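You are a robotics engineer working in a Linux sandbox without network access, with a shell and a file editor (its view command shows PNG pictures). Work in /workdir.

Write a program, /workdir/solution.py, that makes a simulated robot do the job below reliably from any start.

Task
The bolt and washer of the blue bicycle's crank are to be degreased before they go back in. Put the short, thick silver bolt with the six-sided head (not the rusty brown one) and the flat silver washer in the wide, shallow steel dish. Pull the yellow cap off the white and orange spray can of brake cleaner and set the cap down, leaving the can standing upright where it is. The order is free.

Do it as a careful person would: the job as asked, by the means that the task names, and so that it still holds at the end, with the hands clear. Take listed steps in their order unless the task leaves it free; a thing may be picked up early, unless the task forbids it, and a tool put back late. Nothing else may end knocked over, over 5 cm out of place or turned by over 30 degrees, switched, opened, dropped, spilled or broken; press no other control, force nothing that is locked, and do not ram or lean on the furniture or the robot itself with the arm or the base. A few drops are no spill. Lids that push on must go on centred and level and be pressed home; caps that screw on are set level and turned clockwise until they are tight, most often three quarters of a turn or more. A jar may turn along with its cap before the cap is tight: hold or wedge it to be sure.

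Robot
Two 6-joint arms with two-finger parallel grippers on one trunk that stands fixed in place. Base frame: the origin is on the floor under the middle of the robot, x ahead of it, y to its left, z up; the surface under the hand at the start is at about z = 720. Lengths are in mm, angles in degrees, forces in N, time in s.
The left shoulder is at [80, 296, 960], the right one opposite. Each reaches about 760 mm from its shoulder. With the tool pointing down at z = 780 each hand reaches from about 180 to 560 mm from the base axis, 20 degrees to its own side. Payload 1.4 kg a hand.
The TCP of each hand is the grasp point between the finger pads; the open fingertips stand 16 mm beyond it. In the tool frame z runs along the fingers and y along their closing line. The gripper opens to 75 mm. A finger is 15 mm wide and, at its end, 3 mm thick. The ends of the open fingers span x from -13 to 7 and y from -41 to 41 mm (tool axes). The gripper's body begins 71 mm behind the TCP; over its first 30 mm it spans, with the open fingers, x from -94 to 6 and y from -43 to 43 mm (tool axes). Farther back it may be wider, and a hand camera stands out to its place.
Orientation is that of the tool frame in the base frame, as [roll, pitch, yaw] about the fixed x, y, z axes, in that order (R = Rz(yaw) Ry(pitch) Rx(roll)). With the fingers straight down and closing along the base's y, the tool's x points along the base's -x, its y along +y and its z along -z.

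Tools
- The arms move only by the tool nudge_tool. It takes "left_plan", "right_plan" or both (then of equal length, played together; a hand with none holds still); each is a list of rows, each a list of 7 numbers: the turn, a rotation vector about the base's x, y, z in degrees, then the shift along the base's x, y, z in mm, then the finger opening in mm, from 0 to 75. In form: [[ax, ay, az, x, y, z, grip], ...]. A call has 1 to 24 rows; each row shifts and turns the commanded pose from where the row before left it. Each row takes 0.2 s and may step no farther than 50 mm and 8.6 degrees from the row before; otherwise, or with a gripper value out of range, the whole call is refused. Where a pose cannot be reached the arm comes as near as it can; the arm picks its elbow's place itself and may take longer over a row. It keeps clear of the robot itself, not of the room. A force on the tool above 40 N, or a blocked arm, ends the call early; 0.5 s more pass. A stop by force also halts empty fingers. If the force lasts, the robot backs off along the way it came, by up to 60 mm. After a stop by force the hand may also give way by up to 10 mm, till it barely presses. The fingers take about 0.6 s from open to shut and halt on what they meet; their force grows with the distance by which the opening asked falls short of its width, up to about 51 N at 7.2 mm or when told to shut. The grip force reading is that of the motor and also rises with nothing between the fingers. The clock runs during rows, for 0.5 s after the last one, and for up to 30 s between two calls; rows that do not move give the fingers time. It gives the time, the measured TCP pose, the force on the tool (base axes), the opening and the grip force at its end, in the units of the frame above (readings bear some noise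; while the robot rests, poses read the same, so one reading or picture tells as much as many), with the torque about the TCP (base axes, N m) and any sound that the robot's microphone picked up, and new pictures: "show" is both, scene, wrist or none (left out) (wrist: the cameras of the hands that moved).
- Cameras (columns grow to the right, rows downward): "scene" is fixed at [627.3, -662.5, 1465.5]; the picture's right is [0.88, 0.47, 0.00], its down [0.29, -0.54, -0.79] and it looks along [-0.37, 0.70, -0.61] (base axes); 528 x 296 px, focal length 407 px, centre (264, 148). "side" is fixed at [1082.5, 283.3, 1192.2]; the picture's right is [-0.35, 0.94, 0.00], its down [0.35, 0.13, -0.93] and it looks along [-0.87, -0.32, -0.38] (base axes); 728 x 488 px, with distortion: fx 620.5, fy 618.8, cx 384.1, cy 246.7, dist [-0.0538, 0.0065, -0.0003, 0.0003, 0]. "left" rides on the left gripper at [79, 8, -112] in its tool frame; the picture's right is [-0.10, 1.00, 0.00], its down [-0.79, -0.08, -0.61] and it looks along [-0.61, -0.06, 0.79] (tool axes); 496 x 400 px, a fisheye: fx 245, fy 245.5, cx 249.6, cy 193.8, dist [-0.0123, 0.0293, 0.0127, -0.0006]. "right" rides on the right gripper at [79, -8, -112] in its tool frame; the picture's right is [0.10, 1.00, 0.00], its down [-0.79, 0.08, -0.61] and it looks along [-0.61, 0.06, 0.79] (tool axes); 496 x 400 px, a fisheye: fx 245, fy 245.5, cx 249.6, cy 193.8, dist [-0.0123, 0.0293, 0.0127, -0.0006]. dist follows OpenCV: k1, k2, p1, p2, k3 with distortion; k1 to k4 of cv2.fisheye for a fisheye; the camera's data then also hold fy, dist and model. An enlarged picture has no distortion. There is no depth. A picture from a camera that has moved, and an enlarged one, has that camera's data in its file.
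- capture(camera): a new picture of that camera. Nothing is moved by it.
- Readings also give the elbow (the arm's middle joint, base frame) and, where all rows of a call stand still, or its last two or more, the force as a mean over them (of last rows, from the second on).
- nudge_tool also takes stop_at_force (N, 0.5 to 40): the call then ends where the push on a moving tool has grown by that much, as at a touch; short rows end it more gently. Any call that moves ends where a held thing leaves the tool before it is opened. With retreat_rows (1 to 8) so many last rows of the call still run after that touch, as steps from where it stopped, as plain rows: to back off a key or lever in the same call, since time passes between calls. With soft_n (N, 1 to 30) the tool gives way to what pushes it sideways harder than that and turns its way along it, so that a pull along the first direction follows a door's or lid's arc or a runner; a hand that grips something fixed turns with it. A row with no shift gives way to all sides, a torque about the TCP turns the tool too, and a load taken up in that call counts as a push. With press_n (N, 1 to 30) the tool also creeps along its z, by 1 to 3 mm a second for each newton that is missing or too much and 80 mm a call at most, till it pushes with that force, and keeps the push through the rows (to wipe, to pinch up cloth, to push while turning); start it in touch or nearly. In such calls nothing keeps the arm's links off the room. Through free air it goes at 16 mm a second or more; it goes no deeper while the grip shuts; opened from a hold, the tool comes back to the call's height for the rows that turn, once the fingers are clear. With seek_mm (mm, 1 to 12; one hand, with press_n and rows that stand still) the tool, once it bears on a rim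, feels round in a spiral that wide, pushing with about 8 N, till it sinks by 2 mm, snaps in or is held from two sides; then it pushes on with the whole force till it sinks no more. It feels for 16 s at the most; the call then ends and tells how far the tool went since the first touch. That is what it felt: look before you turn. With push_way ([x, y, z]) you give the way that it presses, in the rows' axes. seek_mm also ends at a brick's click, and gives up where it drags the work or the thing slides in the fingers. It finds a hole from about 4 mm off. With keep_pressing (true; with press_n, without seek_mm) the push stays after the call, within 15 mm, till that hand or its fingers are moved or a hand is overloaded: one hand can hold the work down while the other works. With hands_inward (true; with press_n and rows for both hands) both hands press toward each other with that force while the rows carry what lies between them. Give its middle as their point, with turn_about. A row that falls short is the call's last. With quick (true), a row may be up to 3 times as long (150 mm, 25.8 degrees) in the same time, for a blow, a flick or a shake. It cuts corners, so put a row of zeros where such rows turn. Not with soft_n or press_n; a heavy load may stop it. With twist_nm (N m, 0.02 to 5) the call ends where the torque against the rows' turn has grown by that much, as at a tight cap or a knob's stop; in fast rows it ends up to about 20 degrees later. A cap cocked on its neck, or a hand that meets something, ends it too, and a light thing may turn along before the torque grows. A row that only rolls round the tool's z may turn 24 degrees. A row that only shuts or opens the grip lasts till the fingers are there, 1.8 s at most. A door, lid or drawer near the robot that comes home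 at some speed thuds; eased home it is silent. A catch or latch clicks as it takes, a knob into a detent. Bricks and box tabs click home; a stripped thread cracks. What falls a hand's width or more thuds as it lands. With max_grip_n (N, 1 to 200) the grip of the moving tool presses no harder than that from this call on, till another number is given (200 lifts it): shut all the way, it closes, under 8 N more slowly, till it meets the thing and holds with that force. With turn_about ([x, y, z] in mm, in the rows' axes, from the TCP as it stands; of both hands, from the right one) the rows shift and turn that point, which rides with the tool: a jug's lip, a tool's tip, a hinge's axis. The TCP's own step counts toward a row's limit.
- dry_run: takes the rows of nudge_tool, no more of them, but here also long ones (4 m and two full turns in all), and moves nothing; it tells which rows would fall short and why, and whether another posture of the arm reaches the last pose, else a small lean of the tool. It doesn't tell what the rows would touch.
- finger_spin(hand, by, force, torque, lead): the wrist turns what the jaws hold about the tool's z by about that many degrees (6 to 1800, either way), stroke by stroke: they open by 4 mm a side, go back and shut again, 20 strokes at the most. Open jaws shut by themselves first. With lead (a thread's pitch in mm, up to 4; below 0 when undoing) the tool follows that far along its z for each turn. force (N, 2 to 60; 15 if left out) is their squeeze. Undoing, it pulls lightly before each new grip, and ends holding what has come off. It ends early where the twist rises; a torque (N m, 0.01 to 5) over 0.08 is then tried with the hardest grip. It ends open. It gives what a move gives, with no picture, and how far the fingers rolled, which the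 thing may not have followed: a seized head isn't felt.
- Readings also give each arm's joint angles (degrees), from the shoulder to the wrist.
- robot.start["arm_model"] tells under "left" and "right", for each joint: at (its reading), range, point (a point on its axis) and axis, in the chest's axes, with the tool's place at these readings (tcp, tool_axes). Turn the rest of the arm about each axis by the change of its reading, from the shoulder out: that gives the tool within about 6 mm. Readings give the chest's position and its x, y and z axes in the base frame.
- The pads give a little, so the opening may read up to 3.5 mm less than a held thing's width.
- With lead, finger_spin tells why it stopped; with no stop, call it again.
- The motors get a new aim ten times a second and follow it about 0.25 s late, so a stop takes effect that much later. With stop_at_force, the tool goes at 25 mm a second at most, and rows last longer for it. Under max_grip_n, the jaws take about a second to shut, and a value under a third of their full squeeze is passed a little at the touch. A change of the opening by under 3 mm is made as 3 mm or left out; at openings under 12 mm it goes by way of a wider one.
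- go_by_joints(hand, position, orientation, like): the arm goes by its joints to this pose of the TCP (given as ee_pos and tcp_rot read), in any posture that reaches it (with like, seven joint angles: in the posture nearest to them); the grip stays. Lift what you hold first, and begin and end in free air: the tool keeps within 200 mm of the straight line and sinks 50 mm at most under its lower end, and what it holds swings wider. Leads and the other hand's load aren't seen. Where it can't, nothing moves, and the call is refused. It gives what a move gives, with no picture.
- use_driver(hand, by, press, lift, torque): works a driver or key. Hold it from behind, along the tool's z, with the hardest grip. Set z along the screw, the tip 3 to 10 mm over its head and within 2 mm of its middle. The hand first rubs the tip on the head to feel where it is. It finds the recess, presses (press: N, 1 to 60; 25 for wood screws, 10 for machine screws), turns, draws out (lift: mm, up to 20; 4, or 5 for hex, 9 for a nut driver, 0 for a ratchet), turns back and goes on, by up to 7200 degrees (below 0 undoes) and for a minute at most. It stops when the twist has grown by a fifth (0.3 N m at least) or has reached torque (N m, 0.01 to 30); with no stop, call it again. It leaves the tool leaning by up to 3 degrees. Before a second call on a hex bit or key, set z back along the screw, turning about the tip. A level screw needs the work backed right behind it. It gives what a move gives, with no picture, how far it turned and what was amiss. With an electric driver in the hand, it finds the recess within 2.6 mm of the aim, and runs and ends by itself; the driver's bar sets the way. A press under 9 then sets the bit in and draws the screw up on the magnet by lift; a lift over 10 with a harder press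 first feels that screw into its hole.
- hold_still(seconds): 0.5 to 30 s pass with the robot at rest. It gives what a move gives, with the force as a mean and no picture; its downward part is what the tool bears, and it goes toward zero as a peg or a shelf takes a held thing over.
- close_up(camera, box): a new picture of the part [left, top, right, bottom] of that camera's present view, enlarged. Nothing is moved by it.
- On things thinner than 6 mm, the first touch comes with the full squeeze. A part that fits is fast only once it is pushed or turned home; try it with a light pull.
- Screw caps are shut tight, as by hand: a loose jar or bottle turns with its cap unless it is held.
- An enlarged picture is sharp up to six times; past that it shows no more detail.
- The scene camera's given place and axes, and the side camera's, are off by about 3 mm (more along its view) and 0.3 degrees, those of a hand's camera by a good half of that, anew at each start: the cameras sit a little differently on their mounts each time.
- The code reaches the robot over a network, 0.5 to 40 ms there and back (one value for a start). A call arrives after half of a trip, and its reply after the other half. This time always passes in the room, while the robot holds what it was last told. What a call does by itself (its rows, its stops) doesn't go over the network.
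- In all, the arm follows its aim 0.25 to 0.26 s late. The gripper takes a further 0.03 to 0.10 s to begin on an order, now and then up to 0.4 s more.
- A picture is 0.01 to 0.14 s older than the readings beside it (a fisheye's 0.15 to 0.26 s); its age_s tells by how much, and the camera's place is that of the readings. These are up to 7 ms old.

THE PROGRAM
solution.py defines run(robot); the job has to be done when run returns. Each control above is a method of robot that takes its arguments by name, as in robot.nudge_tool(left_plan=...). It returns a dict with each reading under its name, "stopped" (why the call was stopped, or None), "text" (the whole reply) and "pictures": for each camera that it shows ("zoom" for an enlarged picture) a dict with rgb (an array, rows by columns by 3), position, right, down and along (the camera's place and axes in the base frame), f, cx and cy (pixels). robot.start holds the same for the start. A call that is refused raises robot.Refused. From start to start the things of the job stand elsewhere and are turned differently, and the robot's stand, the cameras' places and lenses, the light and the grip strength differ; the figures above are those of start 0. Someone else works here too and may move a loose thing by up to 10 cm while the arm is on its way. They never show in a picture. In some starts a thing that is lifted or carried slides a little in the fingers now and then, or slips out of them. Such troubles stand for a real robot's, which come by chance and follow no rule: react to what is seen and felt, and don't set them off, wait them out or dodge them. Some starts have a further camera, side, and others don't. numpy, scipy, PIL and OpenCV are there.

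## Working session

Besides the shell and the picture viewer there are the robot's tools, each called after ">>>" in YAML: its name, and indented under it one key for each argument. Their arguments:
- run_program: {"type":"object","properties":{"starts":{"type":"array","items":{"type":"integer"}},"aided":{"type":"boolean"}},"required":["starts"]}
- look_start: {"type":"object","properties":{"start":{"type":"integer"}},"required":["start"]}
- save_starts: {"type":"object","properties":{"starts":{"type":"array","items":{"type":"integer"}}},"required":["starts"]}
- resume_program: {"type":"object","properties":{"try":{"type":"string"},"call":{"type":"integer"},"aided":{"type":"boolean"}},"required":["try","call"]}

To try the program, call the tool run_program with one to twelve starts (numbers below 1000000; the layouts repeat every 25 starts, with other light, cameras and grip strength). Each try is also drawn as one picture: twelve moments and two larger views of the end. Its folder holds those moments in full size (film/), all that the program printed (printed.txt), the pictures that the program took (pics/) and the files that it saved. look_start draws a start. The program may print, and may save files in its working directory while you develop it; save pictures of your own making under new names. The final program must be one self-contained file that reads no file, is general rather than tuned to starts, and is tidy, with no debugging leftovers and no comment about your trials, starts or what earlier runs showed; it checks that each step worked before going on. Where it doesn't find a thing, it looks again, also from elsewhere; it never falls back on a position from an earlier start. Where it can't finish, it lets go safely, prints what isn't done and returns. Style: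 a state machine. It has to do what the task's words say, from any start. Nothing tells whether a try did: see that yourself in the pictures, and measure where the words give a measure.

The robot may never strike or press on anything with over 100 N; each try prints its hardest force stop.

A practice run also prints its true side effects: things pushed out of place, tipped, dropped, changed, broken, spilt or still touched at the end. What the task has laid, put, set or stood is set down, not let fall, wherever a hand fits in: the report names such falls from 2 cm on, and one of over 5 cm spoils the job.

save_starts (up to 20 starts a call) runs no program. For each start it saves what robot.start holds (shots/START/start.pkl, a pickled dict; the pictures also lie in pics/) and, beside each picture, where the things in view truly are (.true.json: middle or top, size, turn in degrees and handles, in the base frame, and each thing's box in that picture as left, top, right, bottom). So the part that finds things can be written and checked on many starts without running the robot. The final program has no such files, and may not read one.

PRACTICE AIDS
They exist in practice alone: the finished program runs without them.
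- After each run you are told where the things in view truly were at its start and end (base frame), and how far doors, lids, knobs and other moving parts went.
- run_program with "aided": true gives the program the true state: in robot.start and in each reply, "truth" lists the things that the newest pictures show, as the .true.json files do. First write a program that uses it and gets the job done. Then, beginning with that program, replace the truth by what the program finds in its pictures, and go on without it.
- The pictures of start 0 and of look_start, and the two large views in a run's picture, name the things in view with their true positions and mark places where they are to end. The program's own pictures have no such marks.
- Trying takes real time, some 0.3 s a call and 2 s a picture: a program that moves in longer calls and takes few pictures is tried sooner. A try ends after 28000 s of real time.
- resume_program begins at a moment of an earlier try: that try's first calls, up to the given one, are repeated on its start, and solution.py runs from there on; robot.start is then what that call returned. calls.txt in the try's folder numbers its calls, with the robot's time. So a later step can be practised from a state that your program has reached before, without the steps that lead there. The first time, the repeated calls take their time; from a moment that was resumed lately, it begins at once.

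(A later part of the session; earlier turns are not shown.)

```bash
cd /workdir && cat parts/50_rig.py parts/55_room.py; ls runs | tail -20
```

```text
class Rig:
    """The robot with its newest readings, its two arms and its cameras."""

    def __init__(self, robot):
        self.robot, self.state = robot, dict(robot.start)
        self.scene = View(robot.start["pictures"]["scene"])
        self.left, self.right = Arm(self, "left"), Arm(self, "right")
        self.arms = (self.left, self.right)
        self.scene_error = np.zeros(6)
        self.map = None

    def other(self, arm):
        return self.left if arm is self.right else self.right

    def nudge(self, plans, **options):
        """Play rows for one arm or both, and keep track of the poses that they command."""
        reply = self.robot.nudge_tool(**{arm.name + "_plan": rows for arm, rows in plans.items()}, **options)
        self.state.update(reply)
        for arm, rows in plans.items():
            for row in rows:
                arm.aim = moved(arm.aim, np.array(row[:6]))
        hindrance = reply["stopped"] or ("out of reach" in reply["text"] and "a pose is out of reach")
        if hindrance:
            for arm in self.arms if reply["stopped"] else plans:
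                arm.aim = arm.modelled
            raise Trouble(f"a move was stopped: {hindrance}")

    def enlarge(self, camera, box):
        return View(self.robot.close_up(camera=camera, box=box)["pictures"]["zoom"])

    def scene_view(self):
        view = View(self.robot.capture(camera="scene")["pictures"]["scene"])
        view.pose = moved(view.pose, self.scene_error)
        return view

    def scene_tiles(self, area, zoom, height=0.0):
        points = grid(area, 8, TABLE + height).reshape(-1, 3)
        tiles = [self.enlarge("scene", box) for box in tile_boxes(self.scene, points, zoom)]
        for tile in tiles:
            tile.pose = moved(tile.pose, self.scene_error)
        return tiles

    @staticmethod
    def as_hand_view(arm, view, border):
        view.pose = arm.pose @ arm.mount
        view.hide([carry(arm.pose, part) for part in hand_parts(arm.width)], border)
        return view

    def locate(self, arm, view):
        """Learn from a picture of its camera where the hand truly is; tell whether that worked."""
        self.as_hand_view(arm, view, 5)
        located = (bool(arm.sightings) and self.map.locate(view, True)) or self.map.locate(view, False)
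        seen = view.pose @ np.linalg.inv(arm.mount)
        trace("locate", arm.name, located, seen[:3, 3], seen[:3, 3] - arm.pose[:3, 3], turn_between(arm.pose, seen))  #DBG
        if located:
            arm.learn(seen)
        return located

    def look(self, arm):
        self.state.update(self.robot.capture(camera=arm.name))
        view = View(self.state["pictures"][arm.name])
        view.located = self.locate(arm, view)
        return view

    def hand_tiles(self, arm, view, area, zoom):
        """Enlarged pictures of the part of the area that the hand's camera sees well."""
        points = grid(area, 8).reshape(-1, 3)
        points = points[(view.pixel_size(points) < 2.2) & (unit(points - view.place) @ view.pose[:3, 2] > 0.6)]
        return [self.as_hand_view(arm, self.enlarge(arm.name, box), 8) for box in tile_boxes(view, points, zoom)]

    def fingertip_view(self, arm):
        view = View(self.robot.start["pictures"][arm.name])
        view.pose = arm.mount
        tips = view.project(np.array([[x, y, 16.0] for x in (-12, 24) for y in (-52, 52)]))
        view = self.enlarge(arm.name, np.r_[tips.min(0), tips.max(0)].astype(int).tolist())
        view.pose = arm.mount
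        return view


# ---------------------------------------------------------------------------------- planning

CHEST = np.array([[-150.0, -442.0, 785.0], [173.0, 442.0, 858.0]])
PEDESTALS = np.array([(60.0, y, z, 75.0) for y in (-300, 300) for z in (875, 910, 945)])
STANCE_SCALE = np.array([1.0, 1.0, 1.0, 2.0, 2.5, 2.5])
ARM_BALLS = 9
BODY = ARM_BALLS + len(HAND_BALLS)
COLOURS = {"washer": looks_silver, "bolt": looks_silver, "cap": looks_yellow}


def ball_gaps(first, second):
    """For each set of balls in first, its least gap to the balls of second."""
    gaps = cdist(first[..., :3].reshape(-1, 3), second[:, :3]) - second[:, 3]
    return (gaps.min(1).reshape(first.shape[:2]) - first[..., 3]).min(1)


def box_gaps(balls, box):
    outside = np.maximum(box[0] - balls[..., :3], balls[..., :3] - box[1])
    return np.linalg.norm(outside.clip(min=0), axis=-1) + outside.max(-1).clip(max=0) - balls[..., 3]


def coarse(balls):
    """Fewer and larger balls that hold an arm and its hand."""
    small = balls[:, 3] == 0
    _, index = np.unique(np.round(balls[small, :3] / 25), axis=0, return_index=True)
    return np.vstack([balls[~small], balls[small][index] + (0, 0, 0, 8)])


def between(first, second, step=12.0):
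    count = int(np.linalg.norm((second - first) * STANCE_SCALE) / step) + 1
    return np.linspace(first, second, count + 1)[1:]


def cheapest_path(nodes, prices, passable):
    """A way from the first stance to the second through the others, or None."""
    lengths = cdist(nodes * STANCE_SCALE, nodes * STANCE_SCALE)
    near = lengths <= np.sort(lengths, 1)[:, min(14, len(nodes) - 1), None]
    costs, checked = np.where(near | near.T, (lengths + 1) * (prices[:, None] + prices), np.inf), set()
    for _ in range(300):
        totals, before = dijkstra(costs, indices=0, return_predecessors=True)
        if np.isinf(totals[1]):
            break
        path = [1]
        while path[0]:
            path.insert(0, before[path[0]])
        legs = set(itertools.pairwise(path)) - checked
        blocked = [leg for leg in legs if not passable(*nodes[list(leg)])]
        checked |= legs.difference(blocked)
        for leg in blocked:
            costs[leg] = costs[leg[::-1]] = np.inf
        if not blocked:
            return straightened(list(nodes[path]), passable)
    return None


def straightened(path, passable):
    for last in range(len(path) - 1, 1, -1):
        if passable(path[0], path[last]):
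            return path[:1] + straightened(path[last:], passable)
    return path[:1] + straightened(path[1:], passable) if len(path) > 1 else path


class Room:
    """What stands on the top, how clear of it a stance is, and ways through it."""

    RADII = {"can": CAN_RADIUS, "cap": 40.0, "dish": DISH_RADIUS, "bolt": 14.0, "washer": 14.0}
    TOPS = {"can": 88.0, "cap": 36.0, "bolt": 15.5}

    def __init__(self, rig):
        self.rig, self.things, self.capped, self.shunned = rig, {}, True, []
        self.random = np.random.default_rng(0)

    def floor(self, place):
        """How far above the top a thing rests at this place."""
        in_dish = "dish" in self.things and apart(place, self.things["dish"].place) < DISH_FLOOR_RADIUS
        return DISH_FLOOR if in_dish else 0.0

    def on_can(self, place):
        return "can" in self.things and apart(place, self.things["can"].place) < 45

    def shape_of(self, name, place):
        if name == "can":
            return CAN if self.capped else BARE_CAN
        if name == "cap" and self.on_can(place):
            return PERCHED_CAP
        return DISH if name == "dish" else LOOSE[name].raised(self.floor(place))

    def spared(self, name):
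        """The things that the fingers may touch while they work on the named one."""
        perched = name == "cap" and name in self.things and self.on_can(self.things[name].place)
        return {name, "can"} if perched else {name}

    def gaps(self, balls, name):
        """How far the balls are from the named thing."""
        thing, (x, y, z, radius) = self.things[name], np.moveaxis(balls, -1, 0)
        out = np.hypot(x - thing.place[0], y - thing.place[1])
        if name == "dish":
            height = np.minimum(z - TABLE, DISH_HEIGHT)
            wall = np.interp(height, [DISH_FLOOR, DISH_HEIGHT], [DISH_FLOOR_RADIUS, DISH_RADIUS])
            return np.hypot(out - wall, z - TABLE - height) - radius - 2
        beside, above = out - self.RADII[name], z - thing.place[2] - self.TOPS[name]
        return np.where(np.minimum(beside, above) > 0, np.hypot(beside, above), np.maximum(beside, above)) - radius

    def in_sight(self, view, point, radius=0.0):
        """Whether neither the can nor the dish's wall hides a low point, or that radius about it, from the camera."""
        ray = np.pad(np.linspace(point, view.place, 200), ((0, 0), (0, 1)))
        return point[2] >= TABLE + DISH_HEIGHT or all(self.gaps(ray, name).min() > radius
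                                                      for name in ("can", "dish") if name in self.things)

    def best_fit(self, name, views, places, reach, votes=1, doubt=None):
        """The named thing's best fit within reach (in its grains) of one of the places, less the doubt in it."""
        def fit(place, reach):
            shape = self.shape_of(name, place)
            middle, reach = np.r_[place[:2], TABLE + shape.lies[0][0]], reach * shape.grain
            chosen = best_views(views, middle, shape.size + reach / 2)
            chosen = ([view for view in chosen if self.in_sight(view, middle)] or chosen)[:2 * votes]
            if not chosen:
                return Found(middle, UP, 0.0)
            found = fit_shape(chosen, shape, place, reach, votes)
            taken = name in LOOSE and any(apart(self.things[other].place, found.place) < 7
                                          for other in LOOSE if other != name and other in self.things)
            if taken or (doubt and name in COLOURS and not COLOURS[name](chosen, found.place)):
                return replace(found, fit=0.0)
            return replace(found, fit=found.fit - doubt(found)) if doubt else found

        best = max((fit(place, reach) for place in places), key=lambda found: found.fit)
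        return fit(best.place, 10) if best.fit > 0 else best

    def shift(self, name, found):
        """Note a thing's new place; the dish takes along what lies in it."""
        for other, thing in self.things.items():
            if name == "dish" and other in LOOSE and self.floor(thing.place):
                self.things[other] = replace(thing, place=thing.place + found.place - self.things[name].place)
        self.things[name] = found

    def unclaimed(self, places, margin=0.0, but=None):
        """Which of the places lie by that margin away from the known things."""
        free = np.ones(places.shape[:-1], bool)
        for name, thing in self.things.items():
            if name != but:
                free &= apart(places, thing.place) > self.RADII[name] + margin
        return free

    def unobstructed(self, view, name):
        """The view without the parts in which the arms or the can may hide the named thing."""
        view, bodies = copy.copy(view), []
        view.free = view.free.copy()
        if view.fisheye is None:
            corners = np.vstack([np.eye(3), -np.eye(3)])
            for arm in self.rig.arms:
                balls = arm.solve(arm.pose[None])[2][0]
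                bodies += [np.vstack([ball[:3] + ball[3] * corners for ball in pair]) for pair in itertools.pairwise(balls)]
                bodies += [carry(arm.pose, part) for part in hand_parts(arm.width)]
        if name != "can" and "can" in self.things:
            can = self.things["can"]
            if view.shows(can.place, 50) > 0.4 and apart(can.place, view.place) < apart(self.things[name].place, view.place):
                bodies.append(CAN.points(can))
        view.hide(bodies, 2)
        return view

    def clearance(self, arm, stances, opening, working_on=None, alone=False):
        """The least gap (mm) between the arm and anything else, and the joints' leeway (degrees).

        While a hand works on something, its fingers and its load may touch that and the top.
        """
        balls, leeway = arm.balls(stance_pose(np.atleast_2d(stances)), opening)
        x, y, z, radius = np.moveaxis(balls, -1, 0)
        strict = np.arange(x.shape[1]) < (BODY if working_on else np.inf)
        unknown = np.maximum(abs(y) - 430, x - 740) + radius > 0
        gaps = np.where(strict, z - radius - TABLE - np.where(unknown, 80, 8), np.inf)
        for name in set(self.things) - {"washer"}:
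            gap = self.gaps(balls, name)
            gaps = np.minimum(gaps, np.where(strict | (name not in self.spared(working_on)), gap, np.inf))
        gaps = np.minimum(gaps, box_gaps(balls, CHEST)).min(1)
        gaps = np.minimum(gaps, ball_gaps(balls[:, ARM_BALLS:], PEDESTALS))
        if not alone:
            other = self.rig.other(arm)
            gaps = np.minimum(gaps, ball_gaps(balls, coarse(other.balls(other.pose[None], other.width)[0][0])) - 10)
        return gaps, leeway

    def merit(self, arm, stances, opening, working_on, approach):
        """How good the stances are to work in, with these (ahead, up) steps free; below 0 is unusable."""
        merit = np.full(len(stances), -np.inf)
        usable = arm.solve(stance_pose(stances))[1] > 4
        if usable.any():
            gaps, leeway = np.min([self.clearance(arm, shifted(stances[usable], ahead=ahead, up=up), opening,
                                                  working_on, alone=True)
                                   for ahead, up in [(0, 0), *approach]], 0)
            value = 100 + 2 * np.minimum(gaps, 22) + 1.5 * np.minimum(leeway, 14)
            wrist = abs(arm.solve(stance_pose(stances[usable]))[0][:, 4:] - (90, 0))
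            merit[usable] = np.where((gaps > 5) & (leeway > 4), value - 0.08 * wrist.sum(1), -np.inf)
        for failed in self.shunned:
            merit -= 25 * np.exp(-(((stances - failed) * STANCE_SCALE / 50) ** 2).sum(1))
        return merit

    def route(self, arm, goal):
        """Stances that lead the arm to the goal clear of everything; a load is kept low."""
        ends, opening = np.array([arm.stance, goal], float), arm.width
        end_gaps, end_leeway = self.clearance(arm, ends, opening)

        def passable(stances, margin):
            gaps, leeway = self.clearance(arm, stances, opening)
            away = cdist(stances * STANCE_SCALE, ends * STANCE_SCALE)
            needed = np.maximum(end_gaps - 2 + 0.15 * away, np.minimum(end_gaps - 2 + 0.4 * away, 0)).min(1)
            return (gaps > np.minimum(margin, needed)) & (leeway > np.minimum(4, (end_leeway - 1 + 0.02 * away).min(1)))

        for margin, count in ((18, 0), (18, 500), (12, 900), (7, 1500)):
            nodes = self.waypoints(ends, count)
            nodes = np.vstack([ends, nodes[passable(nodes, margin)]]) if count else ends
            heights = np.maximum(nodes[:, 2] - ends[:, 2].max(), 0) * bool(len(arm.load))
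            path = cheapest_path(nodes, 1 + heights / 20, lambda *leg: passable(between(*leg), margin).all())
            if path:
                trace("route", arm.name, margin, count, np.round(path).tolist())  #DBG
                return np.vstack([between(*leg, 24.0) for leg in itertools.pairwise(path)])
        raise Trouble(f"the {arm.name} hand has no clear way")

    def waypoints(self, ends, count):
        shares = self.random.random((count, 1))
        nodes = ends[0] + shares * (ends[1] - ends[0]) + self.random.normal(size=(count, 6)) * (110, 70, 0, 20, 10, 0)
        nodes[:, 2] += self.random.choice([0, 0, 30, 70, 130, 190], count)
        lifted = [shifted(end, ahead=-back, up=up) for end in ends for back in (0, 60) for up in (25, 60, 120, 180)]
        return np.vstack([nodes, *lifted])


021_start9
022_start1
022_start16
022_start19
022_start21
022_start5
022_start9
023_start19
023_start30
023_start44
023_start5
023_start55
023_start69
024_start3
025_start16
025_start19
025_start21
025_start30
025_start5
025_start7
```

```bash
cd /workdir && cat parts/10_geometry.py parts/20_pictures.py
```

```text
"""Put the crank bolt and its washer in the steel dish and take the cap off the spray can.

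The scene camera gives a top-down map of the speckled work top. Each picture of a hand camera is
laid on that map, which tells where the hand truly is, whatever its joints read. The things are
found by fitting their outlines to the pictures. A state machine (Job) then does the three parts.

Lengths are in mm, angles in degrees. A stance is (x, y, z, heading, tilt, lean): the place of the
TCP, with the fingers raised by tilt from straight down toward heading, and leaning to its side.
"""
import copy
import itertools
from dataclasses import dataclass, replace

import cv2
import numpy as np
from scipy import ndimage
from scipy.optimize import least_squares
from scipy.sparse.csgraph import dijkstra
from scipy.spatial.distance import cdist
from scipy.spatial.transform import Rotation

TABLE = 720.0
WORK_AREA = (190, 780, -420, 460)

CAN_RADIUS, CAP_FOOT, CAP_HEIGHT = 33.0, 130.0, 46.0
DISH_RADIUS, DISH_FLOOR_RADIUS, DISH_HEIGHT, DISH_FLOOR = 74.0, 63.0, 42.0, 13.0
WASHER_RADIUS, WASHER_HOLE, WASHER_HEIGHT = 11.0, 4.2, 2.0

OPEN = 75.0
SEEN_TIP = np.array([5.4, 2.4, 16.0])
UP = np.array([0.0, 0.0, 1.0])
FINGERS_DOWN = np.diag([-1.0, 1.0, -1.0])


class Trouble(Exception):
    """A step did not work out."""


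# ---------------------------------------------------------------------------------- geometry

def pose(rotation, position):
    rotation = np.asarray(rotation, float)
    result = np.zeros(rotation.shape[:-2] + (4, 4))
    result[..., :3, :3], result[..., :3, 3], result[..., 3, 3] = rotation, position, 1.0
    return result


def turn(vector):
    return Rotation.from_rotvec(np.array(vector, float), degrees=True).as_matrix()


def turn_between(first, second):
    relative = second[..., :3, :3] @ np.swapaxes(first[..., :3, :3], -1, -2)
    return Rotation.from_matrix(relative).as_rotvec(degrees=True)


def moved(base, change):
    """The pose turned about its own place by change[:3] and shifted by change[3:]."""
    return pose(turn(change[:3]) @ base[:3, :3], base[:3, 3] + change[3:])


def carry(frame, points):
    return points @ np.swapaxes(frame[..., :3, :3], -1, -2) + frame[..., None, :3, 3]


def stance_pose(stance):
    stance = np.asarray(stance, float)
    rotation = Rotation.from_euler("ZXY", stance[..., [3, 5, 4]] * (1, 1, -1), degrees=True)
    return pose(rotation.as_matrix() @ FINGERS_DOWN, stance[..., :3])


def pose_stance(frame):
    heading, lean, tilt = Rotation.from_matrix(frame[:3, :3] @ FINGERS_DOWN).as_euler("ZXY", degrees=True)
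    return np.r_[frame[:3, 3], heading, -tilt, lean]


def shifted(stance, ahead=0.0, aside=0.0, up=0.0):
    """The stance moved along its heading, to the left of it and upward."""
    result = np.array(stance, float)
    heading = np.radians(result[..., 3])
    result[..., 0] += ahead * np.cos(heading) - aside * np.sin(heading)
    result[..., 1] += ahead * np.sin(heading) + aside * np.cos(heading)
    result[..., 2] += up
    return result


def level_way(stance):
    return np.array([np.cos(np.radians(stance[3])), np.sin(np.radians(stance[3])), 0.0])


def apart(first, second):
    return np.linalg.norm(first[..., :2] - second[..., :2], axis=-1)


def circle(radius, count):
    angles = np.linspace(0, 2 * np.pi, count, endpoint=False)
    return radius * np.column_stack([np.cos(angles), np.sin(angles), 0 * angles])


def grid(area, step, z=TABLE):
    xs, ys = np.arange(area[0], area[1], step), np.arange(area[2], area[3], step)
    points = np.empty((len(xs), len(ys), 3), np.float32)
    points[..., 0], points[..., 1], points[..., 2] = xs[:, None], ys[None], z
    return points


def around(centre, reach):
    return centre[0] - reach, centre[0] + reach, centre[1] - reach, centre[1] + reach


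# ---------------------------------------------------------------------------------- pictures

def blur(image, sigma):
    return cv2.GaussianBlur(image, (0, 0), sigma)


def log_grey(rgb):
    return np.log(cv2.cvtColor(rgb, cv2.COLOR_RGB2GRAY).astype(np.float32) + 12)


class View:
    """A picture with its camera's lens and pose; free marks the pixels that no finger hides."""

    def __init__(self, picture):
        self.rgb = np.ascontiguousarray(picture["rgb"][..., :3], np.uint8)
        self.size = np.array(self.rgb.shape[1::-1])
        self.focal = np.array([picture["f"], picture.get("fy", picture["f"])], float)
        self.centre = np.array([picture["cx"], picture["cy"]], float)
        self.fisheye = picture["dist"] if picture.get("model") == "fisheye" else None
        axes = np.column_stack([picture["right"], picture["down"], picture["along"]])
        self.pose = pose(Rotation.from_matrix(axes).as_matrix(), picture["position"])
        self.located = False
        self.free = np.ones(self.rgb.shape[:2], np.uint8)
        if self.fisheye is not None:
            self.free = cv2.circle(0 * self.free, self.centre.astype(int).tolist(), 255, 1, -1)

    @property
    def place(self):
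        return self.pose[:3, 3]

    def project(self, points):
        local = (points - self.place) @ self.pose[:3, :3]
        if self.fisheye is None:
            scale = 1 / np.maximum(local[..., 2], 1.0)
        else:
            radius = np.hypot(local[..., 0], local[..., 1]) + 1e-6
            angle = np.arctan2(radius, local[..., 2])
            scale = angle * np.polyval([*self.fisheye[3::-1], 1.0], angle ** 2) / radius
        return local[..., :2] * scale[..., None] * self.focal + self.centre

    def sees(self, pixels):
        inside = np.all((pixels > 1) & (pixels < self.size - 2), -1)
        index = np.clip(pixels, 0, self.size - 1).astype(int)
        return inside & (self.free[index[..., 1], index[..., 0]] > 0)

    def shows(self, point, radius):
        """The share of a disc about the point that is in sight."""
        return self.sees(self.project(point + np.vstack([circle(radius, 8), circle(radius / 2, 4)]))).mean()

    def sample(self, image, points):
        """The image's values at a two-dimensional array of points, and which of them are seen."""
        pixels = self.project(points).astype(np.float32)
        return cv2.remap(image, pixels, None, cv2.INTER_LINEAR), self.sees(pixels)

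    def recast(self, points, change):
        """Where the rays to these points would meet the top if the camera were moved by change."""
        rays, place = (points - self.place) @ turn(change[:3]).T, self.place + change[3:]
        return place + rays * (TABLE - place[2]) / rays[:, 2:]

    def pixel_size(self, points):
        return np.linalg.norm(points - self.place, axis=-1) / self.focal[0]

    def hide(self, parts, border):
        """Mark the convex bodies as hiding what lies behind them."""
        hidden = np.zeros_like(self.free)
        for points in parts:
            pixels = np.clip(self.project(points), -5000, 5000).astype(np.int32)
            cv2.fillConvexPoly(hidden, cv2.convexHull(pixels), 1)
        self.free[cv2.dilate(hidden, np.ones((2 * border + 1,) * 2, np.uint8)) > 0] = 0


def tile_boxes(view, points, zoom):
    """Boxes of a view that, enlarged by zoom, cover these points."""
    pixels = view.project(points)
    pixels = pixels[view.sees(pixels)]
    size = (view.size if view.fisheye is None else np.full(2, view.size[0])) / zoom
    boxes = []
    while len(pixels):
        band = pixels[:, 1] < pixels[:, 1].min() + 0.85 * size[1]
        covered = band & (pixels[:, 0] < pixels[band, 0].min() + 0.85 * size[0])
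        corner = np.clip((pixels[covered].min(0) + pixels[covered].max(0) - size) / 2, 0, view.size - size)
        boxes.append(np.r_[corner, corner + size].astype(int).tolist())
        pixels = pixels[~covered]
    return boxes


class TableMap:
    """The work top's speckle seen from above, at one pixel to the millimetre."""

    AREA = (150, 900, -600, 600)
    PASSES = ((2, 15, 30, 12, 5.0), (2, 12, 7, 10, 2.5), (1, 18, 5, 18, 1.0))

    def __init__(self, tiles):
        self.points = grid(self.AREA, 1)
        self.speckle = np.zeros(self.points.shape[:2], np.float32)
        self.known = np.zeros(self.speckle.shape, bool)
        for tile in tiles:
            speckle, seen = self.flatten(tile, 1)
            self.speckle[seen & ~self.known] = speckle[seen & ~self.known]
            self.known |= seen
        self.layers = [(self.speckle.copy(), self.known.copy(), tiles[0].place)]
        self.first_layers = []
        self.level = np.zeros(self.speckle.shape, np.float32)
        self.unlike = np.ones(self.speckle.shape, np.float32)

    def flatten(self, view, step):
        points = self.points[::step, ::step]
        grey, seen = view.sample(log_grey(view.rgb), points)
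        distance = np.linalg.norm(points - view.place, axis=-1)
        seen &= distance ** 2 / (view.place[2] - TABLE) / view.focal[0] < 5
        weight = seen.astype(np.float32)
        fine, coarse = (blur(grey * weight, size / step) / (blur(weight, size / step) + 1e-4)
                        for size in (1.5, 9.0))
        return np.tanh((fine - coarse) / 0.12) * weight, seen

    def renew(self):
        """Forget where the top was bare, since things may have moved."""
        self.first_layers = self.first_layers or self.layers[1:]
        del self.layers[1:]
        self.unlike[:] = 1

    def add(self, view):
        """Take in a located view. Where two views agree, they show the top itself."""
        speckle, seen = self.flatten(view, 1)
        fresh = seen & (self.level < 0.5) & (~self.known | (len(self.layers) > 1))
        self.speckle[fresh] = speckle[fresh]
        self.known |= seen
        for other, other_seen, other_place in self.layers:
            energy = blur(speckle ** 2, 7) * blur(other ** 2, 7)
            agreement = blur(speckle * other, 7) / np.sqrt(energy + 1e-6) * (seen & other_seen)
            better = agreement > np.maximum(self.level, 0.5)
            self.speckle[better] = (speckle[better] + other[better]) / 2
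            self.level = np.maximum(self.level, agreement)
            if np.linalg.norm(view.place - other_place) > 200:
                self.unlike = np.minimum(self.unlike, unlikeness(speckle, other, seen & other_seen, 1.0))
        self.layers.append((speckle, seen, view.place))

    def match(self, view, step, half, search, stride):
        """Pairs of points: where patches of the view seem to lie, and where the map has them."""
        speckle, seen = self.flatten(view, step)
        reference, known = self.speckle[::step, ::step], self.known[::step, ::step]
        usable = (cv2.blur(seen.astype(np.float32), (2 * half + 1,) * 2) > 0.8) & known
        wide, pairs = half + search, []
        for i, j in itertools.product(*(range(wide, n - wide, stride) for n in speckle.shape)):
            if not usable[i, j]:
                continue
            fit = cv2.matchTemplate(reference[i - wide:i + wide + 1, j - wide:j + wide + 1],
                                    speckle[i - half:i + half + 1, j - half:j + half + 1],
                                    cv2.TM_CCOEFF_NORMED)
            _, best, _, (b, a) = cv2.minMaxLoc(fit)
            if best > 0.4 and 0 < a < 2 * search and 0 < b < 2 * search:
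                offset = [a + peak_offset(*fit[a - 1:a + 2, b]), b + peak_offset(*fit[a, b - 1:b + 2])]
                seeming = self.points[i * step, j * step]
                pairs.append([seeming, seeming + step * np.r_[np.array(offset) - search, 0]])
        return np.array(pairs, float).reshape(-1, 2, 3)

    def locate(self, view, roughly_known):
        """Correct the view's pose so that its picture lies on the map; tell whether that worked."""
        trial = copy.copy(view)
        for step, half, search, stride, tolerance in self.PASSES[roughly_known:]:
            pairs = self.match(trial, step, half, search, stride)
            if len(pairs) < 12:
                return False
            _, good = cv2.findHomography(pairs[:, 0, :2], pairs[:, 1, :2], cv2.RANSAC, tolerance)
            if good is None or good.sum() < 12:
                return False
            pairs = pairs[good.ravel() > 0]

            def misfit(change):
                hits = trial.recast(pairs[:, 0], change)
                return np.r_[(hits - pairs[:, 1])[:, :2].ravel(), 0.02 * change]

            fit = least_squares(misfit, np.zeros(6), loss="soft_l1", f_scale=tolerance / 3)
            trial.pose = moved(trial.pose, fit.x)
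        doubt = np.sqrt(np.diag(np.linalg.inv(fit.jac.T @ fit.jac)))
        if len(pairs) < 20 or doubt[:3].max() > 1.0:
            return False
        view.pose = trial.pose
        return True

    def scene_error(self, scene, views):
        """The turn of the scene camera that makes its map agree best with located views."""
        matches = [self.match(view, *self.PASSES[-1][:4]) for view in views]
        matches = [pairs[np.linalg.norm(pairs[:, 0] - pairs[:, 1], axis=1) < 1.5] for pairs in matches]

        def misfit(changes):
            back = np.r_[-changes[:3], 0, 0, 0]
            gaps = [scene.recast(view.recast(pairs[:, 0], change), back) - pairs[:, 1]
                    for view, pairs, change in zip(views, matches, changes[3:].reshape(-1, 6))]
            return np.r_[np.vstack(gaps)[:, :2].ravel(), changes[:3]]

        fit = least_squares(misfit, np.zeros(3 + 6 * len(views)), loss="soft_l1", f_scale=0.5)
        return np.r_[fit.x[:3], 0, 0, 0]

    def changes(self):
        """How much the top differs from what the first views from the same places showed."""
        scores = [unlikeness(speckle, first, seen & first_seen, 0.0)
                  for (speckle, seen, place), (first, first_seen, first_place)
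                  in itertools.product(self.layers, self.first_layers) if np.linalg.norm(place - first_place) < 30]
        return np.sort(scores + [0 * self.unlike], 0)[-3:].mean(0)

    def bumps(self):
        """How much each place stands out from a bare top around it."""
        ring = cv2.circle(np.zeros((65, 65), np.uint8), (32, 32), 30, 1, 3)
        return self.unlike - cv2.dilate(self.unlike, ring)

    def highest(self, values, places, radius):
        """The highest of the values, which cover the map, within radius of each of the places."""
        disc = cv2.getStructuringElement(cv2.MORPH_ELLIPSE, (2 * int(radius) + 1,) * 2)
        index = (np.atleast_2d(places)[:, :2] - [self.AREA[0], self.AREA[2]]).T
        return ndimage.map_coordinates(cv2.dilate(values, disc), index, order=0, mode="nearest")


def unlikeness(first, second, seen, unseen):
    return np.sqrt(blur(np.where(seen, blur(first - second, 1.5) ** 2, unseen), 4))


def peak_offset(before, peak, after):
    return 0.5 * (before - after) / (before - 2 * peak + after - 1e-9)
```

```bash
cd /workdir && cat parts/30_finding.py; cat dev/harness.py dev/build.sh dev/e8.py dev/edit.py
```

```text
# ---------------------------------------------------------------------------------- finding things

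@dataclass(frozen=True)
class Shape:
    """A thing made of coaxial cylinders (from, to, radius) about its middle.

    rings are further circles (along the axis, radius) that show as edges. lies lists the ways
    in which it can rest, as (height of the middle, rise of the axis). marks are level circles
    (height, radius) to look for all over the top. grain is the mm per pixel at which it is fitted.
    A hollow thing shows its lower rings only through its mouth, which has that radius.
    A head (from, to, radius) is a six-sided prism.
    """
    name: str
    solids: tuple
    rings: tuple
    lies: tuple
    marks: tuple
    grain: float
    least_fit: float
    mouth: float = 0.0
    head: tuple = ()

    @property
    def circles(self):
        return [(z, radius) for low, high, radius in self.solids for z in (low, high)] + list(self.rings)

    @property
    def rounded(self):
        """The shape with a round head, which fits roughly however the head is turned."""
        if not self.head:
            return self
        return replace(self, solids=self.solids + ((*self.head[:2], 0.94 * self.head[2]),), head=())

    @property
    def size(self):
        return max(np.hypot(z, radius) for z, radius in self.circles)

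    def raised(self, floor):
        return replace(self, lies=tuple((height + floor, rise) for height, rise in self.lies),
                       marks=tuple((height + floor, radius) for height, radius in self.marks))

    def points(self, found):
        """Points on the thing's circles, where it was found."""
        rotation = Rotation.align_vectors([found.axis], [UP])[0].as_matrix()
        return np.vstack([circle(radius, 10) + (0, 0, z) for z, radius in self.rounded.circles]) @ rotation.T + found.place

    def attitudes(self, near=None):
        """The heights and rotations in which the thing can rest: all, or in fine steps near an axis."""
        headings, rolls = (range(0, 360, 15), [0]) if near is None else (range(0, 360, 6), range(0, 60, 12))
        for height, rise in self.lies:
            for heading, roll in itertools.product([0] if abs(rise) == 90 else headings, rolls):
                rotation = Rotation.from_euler("ZYZ", [heading, 90 - rise, roll], degrees=True).as_matrix()
                if near is None or rotation[:, 2] @ near > 0.965:
                    yield height, rotation

    def edges(self, eye):
        """Short lines along the edges that are seen from eye, all in the thing's own frame."""
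        lines, spacing = [], 2 * self.grain
        bearing, distance = np.arctan2(eye[1], eye[0]), np.hypot(*eye[:2])
        for z, radius in self.circles:
            ring = circle(radius, int(2 * np.pi * radius / spacing)) + (0, 0, z)
            lines.append(np.stack([ring, np.roll(ring, 1, 0)], 1))
        for (low, high, radius), side in itertools.product(self.solids, (-1, 1)):
            if distance > radius:
                angle = bearing + side * np.arccos(radius / distance)
                flank = radius * np.array([np.cos(angle), np.sin(angle), 0])
                lines.append(dashes(flank + low * UP, flank + high * UP, spacing))
        if self.head:
            lower, upper = (circle(self.head[2], 6) + z * UP for z in self.head[:2])
            ends = (lower, upper), (lower, np.roll(lower, 1, 0)), (upper, np.roll(upper, 1, 0))
            lines += [dashes(start, end, spacing) for starts, stops in ends for start, end in zip(starts, stops)]
        lines = np.vstack(lines)
        middles = lines.mean(1)
        ways = unit(eye - middles)
        sight = middles + np.linspace(0.05, 1.4, 30)[:, None, None] ** 2 * self.size * ways
        radial, hidden = np.hypot(sight[..., 0], sight[..., 1]), np.zeros(len(lines), bool)
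        bodies = [(low, high, radius - radial) for low, high, radius in self.solids]
        if self.head:
            faces = circle(1, 12)[1::2]
            bodies.append((*self.head[:2], faces[0, 0] * self.head[2] - (sight @ faces.T).max(-1)))
        for low, high, depth in bodies:
            hidden |= ((sight[..., 2] > low) & (sight[..., 2] < high) & (depth > 0.2)).any(0)
        if self.mouth:
            passing = middles - ways * middles[:, 2:] / ways[:, 2:]
            hidden |= np.linalg.norm(passing, axis=1) > self.mouth + 0.5
        return lines[~hidden]


WASHER = Shape("washer", (), ((0.8, WASHER_RADIUS), (0.8, WASHER_HOLE)), ((1.0, 90),),
               ((2.0, WASHER_RADIUS), (2.0, WASHER_HOLE)), 0.4, 0.66)
BOLT = Shape("bolt", ((-15.5, -1.0, 4.0), (-1.0, 1.0, 9.5)), (),
             ((15.5, 90), (8.5, -90), (9.1, 22), (9.5, 11), (9.5, 0), (9.5, -9), (9.3, -18)),
             ((24.0, 7.5), (15.5, 9.5)), 0.45, 0.38, head=(1.0, 8.5, 8.1))
DISH = Shape("dish", (), ((0.0, DISH_RADIUS), (DISH_FLOOR - DISH_HEIGHT, DISH_FLOOR_RADIUS)),
             ((DISH_HEIGHT, 90),), ((DISH_HEIGHT, DISH_RADIUS),), 1.0, 0.38, DISH_RADIUS)
CAN = Shape("can", ((-85.0, 42.0, 32.0), (42.0, 86.5, 32.0)), (), ((88.0, 90),), (), 0.9, 0.4)
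BARE_CAN = replace(CAN, solids=CAN.solids[:1], marks=((CAP_FOOT, 32.0),))
CAP = Shape("cap", ((-23.0, 22.0, 32.5),), (), ((23.0, 90), (33.0, 0)), (), 0.9, 0.4)
PERCHED_CAP = replace(CAP, lies=tuple((CAP_FOOT + 23.5, rise) for rise in range(90, 30, -10)))
LOOSE = {shape.name: shape for shape in (WASHER, BOLT, CAP)}


@dataclass
class Found:
    place: np.ndarray
    axis: np.ndarray
    fit: float


def unit(vectors):
    return vectors / np.linalg.norm(vectors, axis=-1, keepdims=True)


def dashes(start, end, spacing):
    points = np.linspace(start, end, int(np.linalg.norm(end - start) / spacing) + 2)
    return np.stack([points[:-1], points[1:]], 1)


def edge_field(rgb, seen, floor):
    """Each pixel's edge as a doubled direction, of length one where the edge is distinct."""
    image = blur(np.log(rgb.astype(np.float32) + 12), 1.0)
    down, right = (cv2.Sobel(image, cv2.CV_32F, *order, scale=1 / 8) for order in ((0, 1), (1, 0)))
    field = np.dstack([(down ** 2 - right ** 2).mean(2), 2 * (down * right).mean(2)])
    strength = (down ** 2 + right ** 2).mean(2)
    usable = cv2.erode(seen.astype(np.uint8), np.ones((5, 5), np.uint8))
    return field * (usable / (strength + floor ** 2))[..., None]


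def stencil(lines, half):
    """What edge_field shows of these lines, which are in pixels from the stencil's middle."""
    way = (lines[:, 1] - lines[:, 0]) @ [1, 1j]
    doubled = -way ** 2 / (abs(way) + 1e-9) / abs(way).sum()
    result, places = np.zeros((2 * half + 1,) * 2, complex), lines.mean(1) + half
    for corner in itertools.product((0, 1), repeat=2):
        index = np.floor(places).astype(int) + corner
        np.add.at(result, tuple(np.clip(index, 0, 2 * half).T), doubled * (1 - abs(index - places)).prod(1))
    return np.dstack([result.real, result.imag]).astype(np.float32)


def outline_fits(view, shape, attitudes, near, places):
    """How well the shape's outline fits the view, for each attitude and each of the places."""
    middle = np.r_[near[:2], TABLE + shape.lies[0][0]]
    sight = middle - view.place
    first = unit(np.cross(sight, [0.1, 1.0, 0.0]))
    across = np.array([first, np.cross(unit(sight), first)])

    def flat(points):
        rays = points - view.place
        return rays @ across.T * (sight @ sight / (rays @ sight))[..., None] / shape.grain

    shifts = flat(places + (0, 0, shape.lies[0][0]))
    half = int(1.25 * shape.size / shape.grain) + int(8 / shape.grain)
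    reach = int(abs(shifts).max()) + 2
    steps = np.arange(-half - reach, half + reach + 1) * shape.grain
    points = middle + steps[:, None, None] * across[0] + steps[None, :, None] * across[1]
    excess = shape.grain / view.pixel_size(middle)
    field = edge_field(*view.sample(blur(view.rgb, 0.5 * excess) if excess > 1.3 else view.rgb, points), 0.02)
    index = (shifts[..., ::-1] + reach).astype(np.float32)
    fits = []
    for height, rotation in attitudes:
        centre = np.r_[near[:2], TABLE + height]
        lines = flat(shape.edges((view.place - centre) @ rotation) @ rotation.T + centre)
        fit = cv2.matchTemplate(field, stencil(lines, half), cv2.TM_CCORR)
        fits.append(cv2.remap(fit, index, None, cv2.INTER_LINEAR))
    return np.array(fits)


def matches(views, shape, attitudes, near, reach, votes):
    """The three best fits within reach of a place, each as the mean of the votes best views."""
    attitudes, places = list(attitudes), grid(around(near, reach), shape.grain)
    fits = np.sort([outline_fits(view, shape, attitudes, near, places) for view in views], 0)[-votes:].mean(0)
    for _ in range(3):
        way, i, j = np.unravel_index(fits.argmax(), fits.shape)
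        height, rotation = attitudes[way]
        yield Found(places[i, j] + height * UP, rotation[:, 2], float(fits.max()))
        alike = np.array([other[:, 2] @ rotation[:, 2] > 0.9 for _, other in attitudes])
        fits[alike[:, None, None] & (apart(places, places[i, j]) < shape.size / 2)] = -1


def best_views(views, point, radius):
    """The views that show a point, the best first and no two from one place."""
    chosen, views = {}, [view for view in views if view.shows(point, radius) > 0.4]
    for view in sorted(views, key=lambda view: view.pixel_size(point) / view.shows(point, radius) ** 3):
        chosen.setdefault(tuple(view.place.round()), view)
    return list(chosen.values())


def fit_shape(views, shape, near, reach, votes):
    """The shape's best fit within reach of a place."""
    rough = matches(views, shape.rounded, shape.attitudes(), near, reach, votes)
    if not shape.head:
        return next(rough)
    fine = [next(matches(views, shape, shape.attitudes(found.axis), found.place, 4, votes)) for found in rough]
    return max(fine, key=lambda found: found.fit)


def follow(views, shape, place, reach, rise=0):
    """The best place near the given one for a large upright thing, and the share of it that is in sight.

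    The fit counts only what is in sight, and holds from close by as well.
    """
    steps = np.arange(-reach, reach + 0.1, reach / 12)
    offsets = np.array(list(itertools.product(steps, steps, np.arange(-rise, rise + 1, 2))))
    fits, shares = np.zeros((2, len(offsets)))
    for view in views:
        lines = shape.edges(view.place - place)[::2] + place
        pixels = view.project(lines + offsets[:, None, None])
        middles, way = pixels.mean(2).astype(np.float32), (pixels[:, :, 1] - pixels[:, :, 0]) @ [1j, 1]
        field = cv2.remap(edge_field(view.rgb, view.free, 0.025), middles, None, cv2.INTER_LINEAR) @ [1, -1j]
        fits -= (field * (way / (abs(way) + 1e-9)) ** 2).real.mean(1)
        shares += view.sees(middles).mean(1)
    fits /= np.maximum(shares, 0.5)
    best = fits.argmax()
    return Found(place + offsets[best], UP, float(fits[best])), shares[best]


def follow_far(views, shape, place):
    """The best place for a large upright thing that may have been moved by a hand's length."""
    guesses = (follow(views, shape, place + (x, y, 0), 24)[0] for x, y in itertools.product(range(-96, 97, 48), repeat=2))
    return follow(views, shape, max(guesses, key=lambda found: found.fit).place, 12)[0]


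def peaks(score, places, count, spacing):
    score, found = score.copy(), []
    while len(found) < count and score.max() > -np.inf:
        found.append(places[np.unravel_index(score.argmax(), score.shape)])
        score[apart(places, found[-1]) < spacing] = -np.inf
    return found


def mark_scores(views, shape, area, votes):
    """All over the area, how well the shape's level circles show in the views."""
    step = 2 * shape.grain
    coarse, scores = grid(area, step)[::10, ::10], []
    for view in views:
        score = np.zeros(grid(area, step).shape[:2], np.float32)
        rows, columns = np.nonzero(view.sees(view.project(coarse)))
        if len(rows):
            part = np.s_[max(rows.min() - 2, 0) * 10:(rows.max() + 3) * 10,
                         max(columns.min() - 2, 0) * 10:(columns.max() + 3) * 10]
            for height, radius in shape.marks:
                field = edge_field(*view.sample(view.rgb, grid(area, step, TABLE + height)[part]), 0.02)
                ring, half = circle(radius / step, 200)[:, :2], int(radius / step) + 2
                field = np.pad(field, ((half, half), (half, half), (0, 0)))
                kernel = stencil(np.stack([ring, np.roll(ring, 1, 0)], 1), half)
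                score[part] += cv2.matchTemplate(field, kernel, cv2.TM_CCORR) / len(shape.marks)
        scores.append(ndimage.maximum_filter(score, 3))
    return np.sort(scores, 0)[-votes:].mean(0), grid(area, step)


def yellow(rgb):
    red, green, blue = np.moveaxis(rgb.astype(np.float32) + 1, -1, 0)
    return ((blue < 0.55 * green) & (green > 0.58 * red) & (green < 1.1 * red) & (red > 50)).astype(np.float32)


def colour_at(view, place):
    return np.median(view.sample(view.rgb, place + circle(6, 12)[None])[0][0], 0)


def looks_yellow(views, place):
    return yellow(np.array([colour_at(view, place) for view in views])).mean() >= 0.5


def looks_silver(views, place):
    """Whether a place is not rusty brown, compared with the rest of the pictures."""
    tints = [colour_at(view, place) / (np.median(view.rgb[view.free > 0], 0) + 1) for view in views]
    red, _, blue = np.median(tints, 0)
    return red < 1.3 * blue


def cap_scores(views, area, foot, votes):
    """All over the area, how much of a cap with its foot at this height would be yellow."""
    places, scores = grid(area, 4), []
    samples = np.vstack([circle(26, 8) + (0, 0, foot + z) for z in (6, 22, 38)])
    for view in views:
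        mask = yellow(view.rgb)
        values, seen = np.moveaxis([view.sample(mask, places + sample) for sample in samples], 1, 0)
        scores.append((values * seen).mean(0))
    return np.sort(scores, 0)[-votes:].mean(0), places


def shows_cap(views, place, reach):
    """Whether the views show the cap on top of a can within reach of the place."""
    return bool(cap_scores(views, around(place, reach), CAP_FOOT, min(len(views), 3))[0].max() > 0.5)


def likely_places(views, shape, area, votes, allowed=None):
    """The few places in the area that look most like the shape."""
    if shape.marks:
        scores, places = mark_scores(views, shape, area, votes)
    else:
        scores, places = cap_scores(views, area, CAP_FOOT if shape is CAN else 0.0, votes + 1)
    if allowed:
        scores[~allowed(places)] = 0
    return peaks(scores, places, 8, shape.size)


def mount_error(views, mount, opening):
    """How far the hand's camera sits from its given place, by where it sees the fingertips.

    The views have their poses in the tool frame and show different backgrounds.
    """
    half, tips = opening / 2 + SEEN_TIP[1], []
    for side in (-1, 1):
        points = grid((-4, 16, side * half - 9, side * half + 9), 0.1, SEEN_TIP[2])
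        grey = blur(np.max([view.sample(log_grey(view.rgb), points)[0] for view in views], 0), 1.5)
        labels = ndimage.label(grey < (np.percentile(grey[:15], 10) + np.percentile(grey, 60)) / 2)[0]
        finger = labels == np.bincount(labels[0], labels[0] > 0).argmax()
        last = np.nonzero(finger.sum(1) >= 12)[0].max(initial=0)
        if last < 20 or not 25 < finger[last - 10].sum() < 52:
            return np.zeros(3)
        tips.append((points[last, 0, 0], points[last - 10][finger[last - 10], 1].mean(), SEEN_TIP[2]))
    scale = (tips[1][1] - tips[0][1]) / (2 * half)
    error = SEEN_TIP * (1, 0, 1) - (np.mean(tips, 0) - mount[:3, 3]) / scale - mount[:3, 3]
    return error if np.linalg.norm(error) < 8 else np.zeros(3)




# ---- development harness
import pickle, time, traceback
np.set_printoptions(suppress=True, linewidth=220, precision=2)
LOG = {"looks": []}
TRACE = []
CALLS = [0, 0.0]
def trace(*a):
    TRACE.append("[%d %.0f] " % (CALLS[0], CALLS[1]) + " ".join("%.2f" % x if isinstance(x, float) else str(x) for x in a))
Found.__repr__ = lambda f: "<%s%s fit %.2f>" % (f.place.round(1), "" if f.axis[2] > .99 else f.axis.round(2), f.fit)
def keep(tag, **what):
    LOG["looks"].append(dict(tag=tag, call=CALLS[0], **what))
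def strip(o):
    if isinstance(o, View): return ("View", dict(o.__dict__))
    if isinstance(o, Found): return dict(o.__dict__)
    if isinstance(o, dict): return {k: strip(v) for k, v in o.items()}
    if isinstance(o, (list, tuple)): return [strip(v) for v in o]
    return o
class Spy:
    def __init__(self, robot):
        self._r = robot; self.start = robot.start; self.Refused = robot.Refused
    def __getattr__(self, name):
        f = getattr(self._r, name)
        def call(**k):
            r = f(**k); CALLS[0] += 1
            if "time" in r: CALLS[1] = r["time"]
            if name == "nudge_tool":
                for s in ("left", "right"):
                    if s + "_plan" in k:
                        extra = [l for l in r["text"].splitlines() if any(w in l for w in ("sound", "hear", "short", "left the"))]
                        trace("   nudge", s, len(k[s + "_plan"]), np.array(r[s + "_ee_pos"]), "F", np.array(r[s + "_ft_force"]), "w", r[s + "_gripper_width"], "g", r[s + "_grasp_force"], r["stopped"] or "", *extra)
            if r.get("truth"): LOG.setdefault("truth", []).append((CALLS[0], r["truth"]))
            return r
        return call
MAIN = run
def run(robot):
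    t0 = time.time()
    try:
        MAIN(Spy(robot))
    except Exception:
        print(traceback.format_exc()[-1500:])
    finally:
        open("trace.txt", "w").write("\n".join(TRACE) + "\n")
        pickle.dump(strip(LOG), open("log.pkl", "wb"))
        print("calls %d, robot time %.0f, real %.0f, cpu %.0f" % (CALLS[0], CALLS[1], time.time() - t0, time.process_time()))
#!/bin/bash
# dev/build.sh [final] [extra.py]
cd /workdir
if [ "$1" = final ]; then cat parts/*.py | grep -v '#DBG$' > solution.py
else cat parts/*.py dev/harness.py $1 > solution.py; fi
python3 -m py_compile solution.py && wc -l solution.py
class Faulty(Job):
    def slip(self):
        arm=self.arm; print("INJECTED slip of",self.task,"at",arm.stance.round())
        self.faults.pop(self.task)
        arm.grip=float(arm.width+4 if self.task=="cap" else arm.width+9); arm.play(arm.still(2))
        for a in self.rig.arms: a.strain(a.joints,np.zeros(3))
        arm.grip=0.0; arm.play(arm.still(3)); raise Trouble("slip")
    def lift_cap(self):
        if self.faults.get("cap")=="lift": self.slip()
        return Job.lift_cap(self)
    def carry(self):
        f=self.faults.get(self.task)
        if f=="carry":
            self.watch(self.arm); route=self.room.route(self.arm,shifted(self.destination(),up=45)); self.arm.move(route[:max(1,int(len(route)*self.rng.uniform(.3,.9)))])
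        if f: self.slip()
        return Job.carry(self)
def MAIN(robot):
    J=Faulty(robot); J.rng=np.random.default_rng(int(abs(robot.start["left_ee_pos"][0])*10))
    J.faults={"cap":"lift","bolt":J.rng.choice(["lift","carry"]),"washer":J.rng.choice(["lift","carry","",""])}
    J.run()
def edit(p,*pairs):
    s=open('/workdir/parts/'+p).read()
    for a,b in pairs:
        assert s.count(a)>=1,(p,a); s=s.replace(a,b)
    open('/workdir/parts/'+p,'w').write(s)
def cut(p,a,b):
    s=open('/workdir/parts/'+p).read(); i=s.index(a); return s[i:s.index(b,i)]
```

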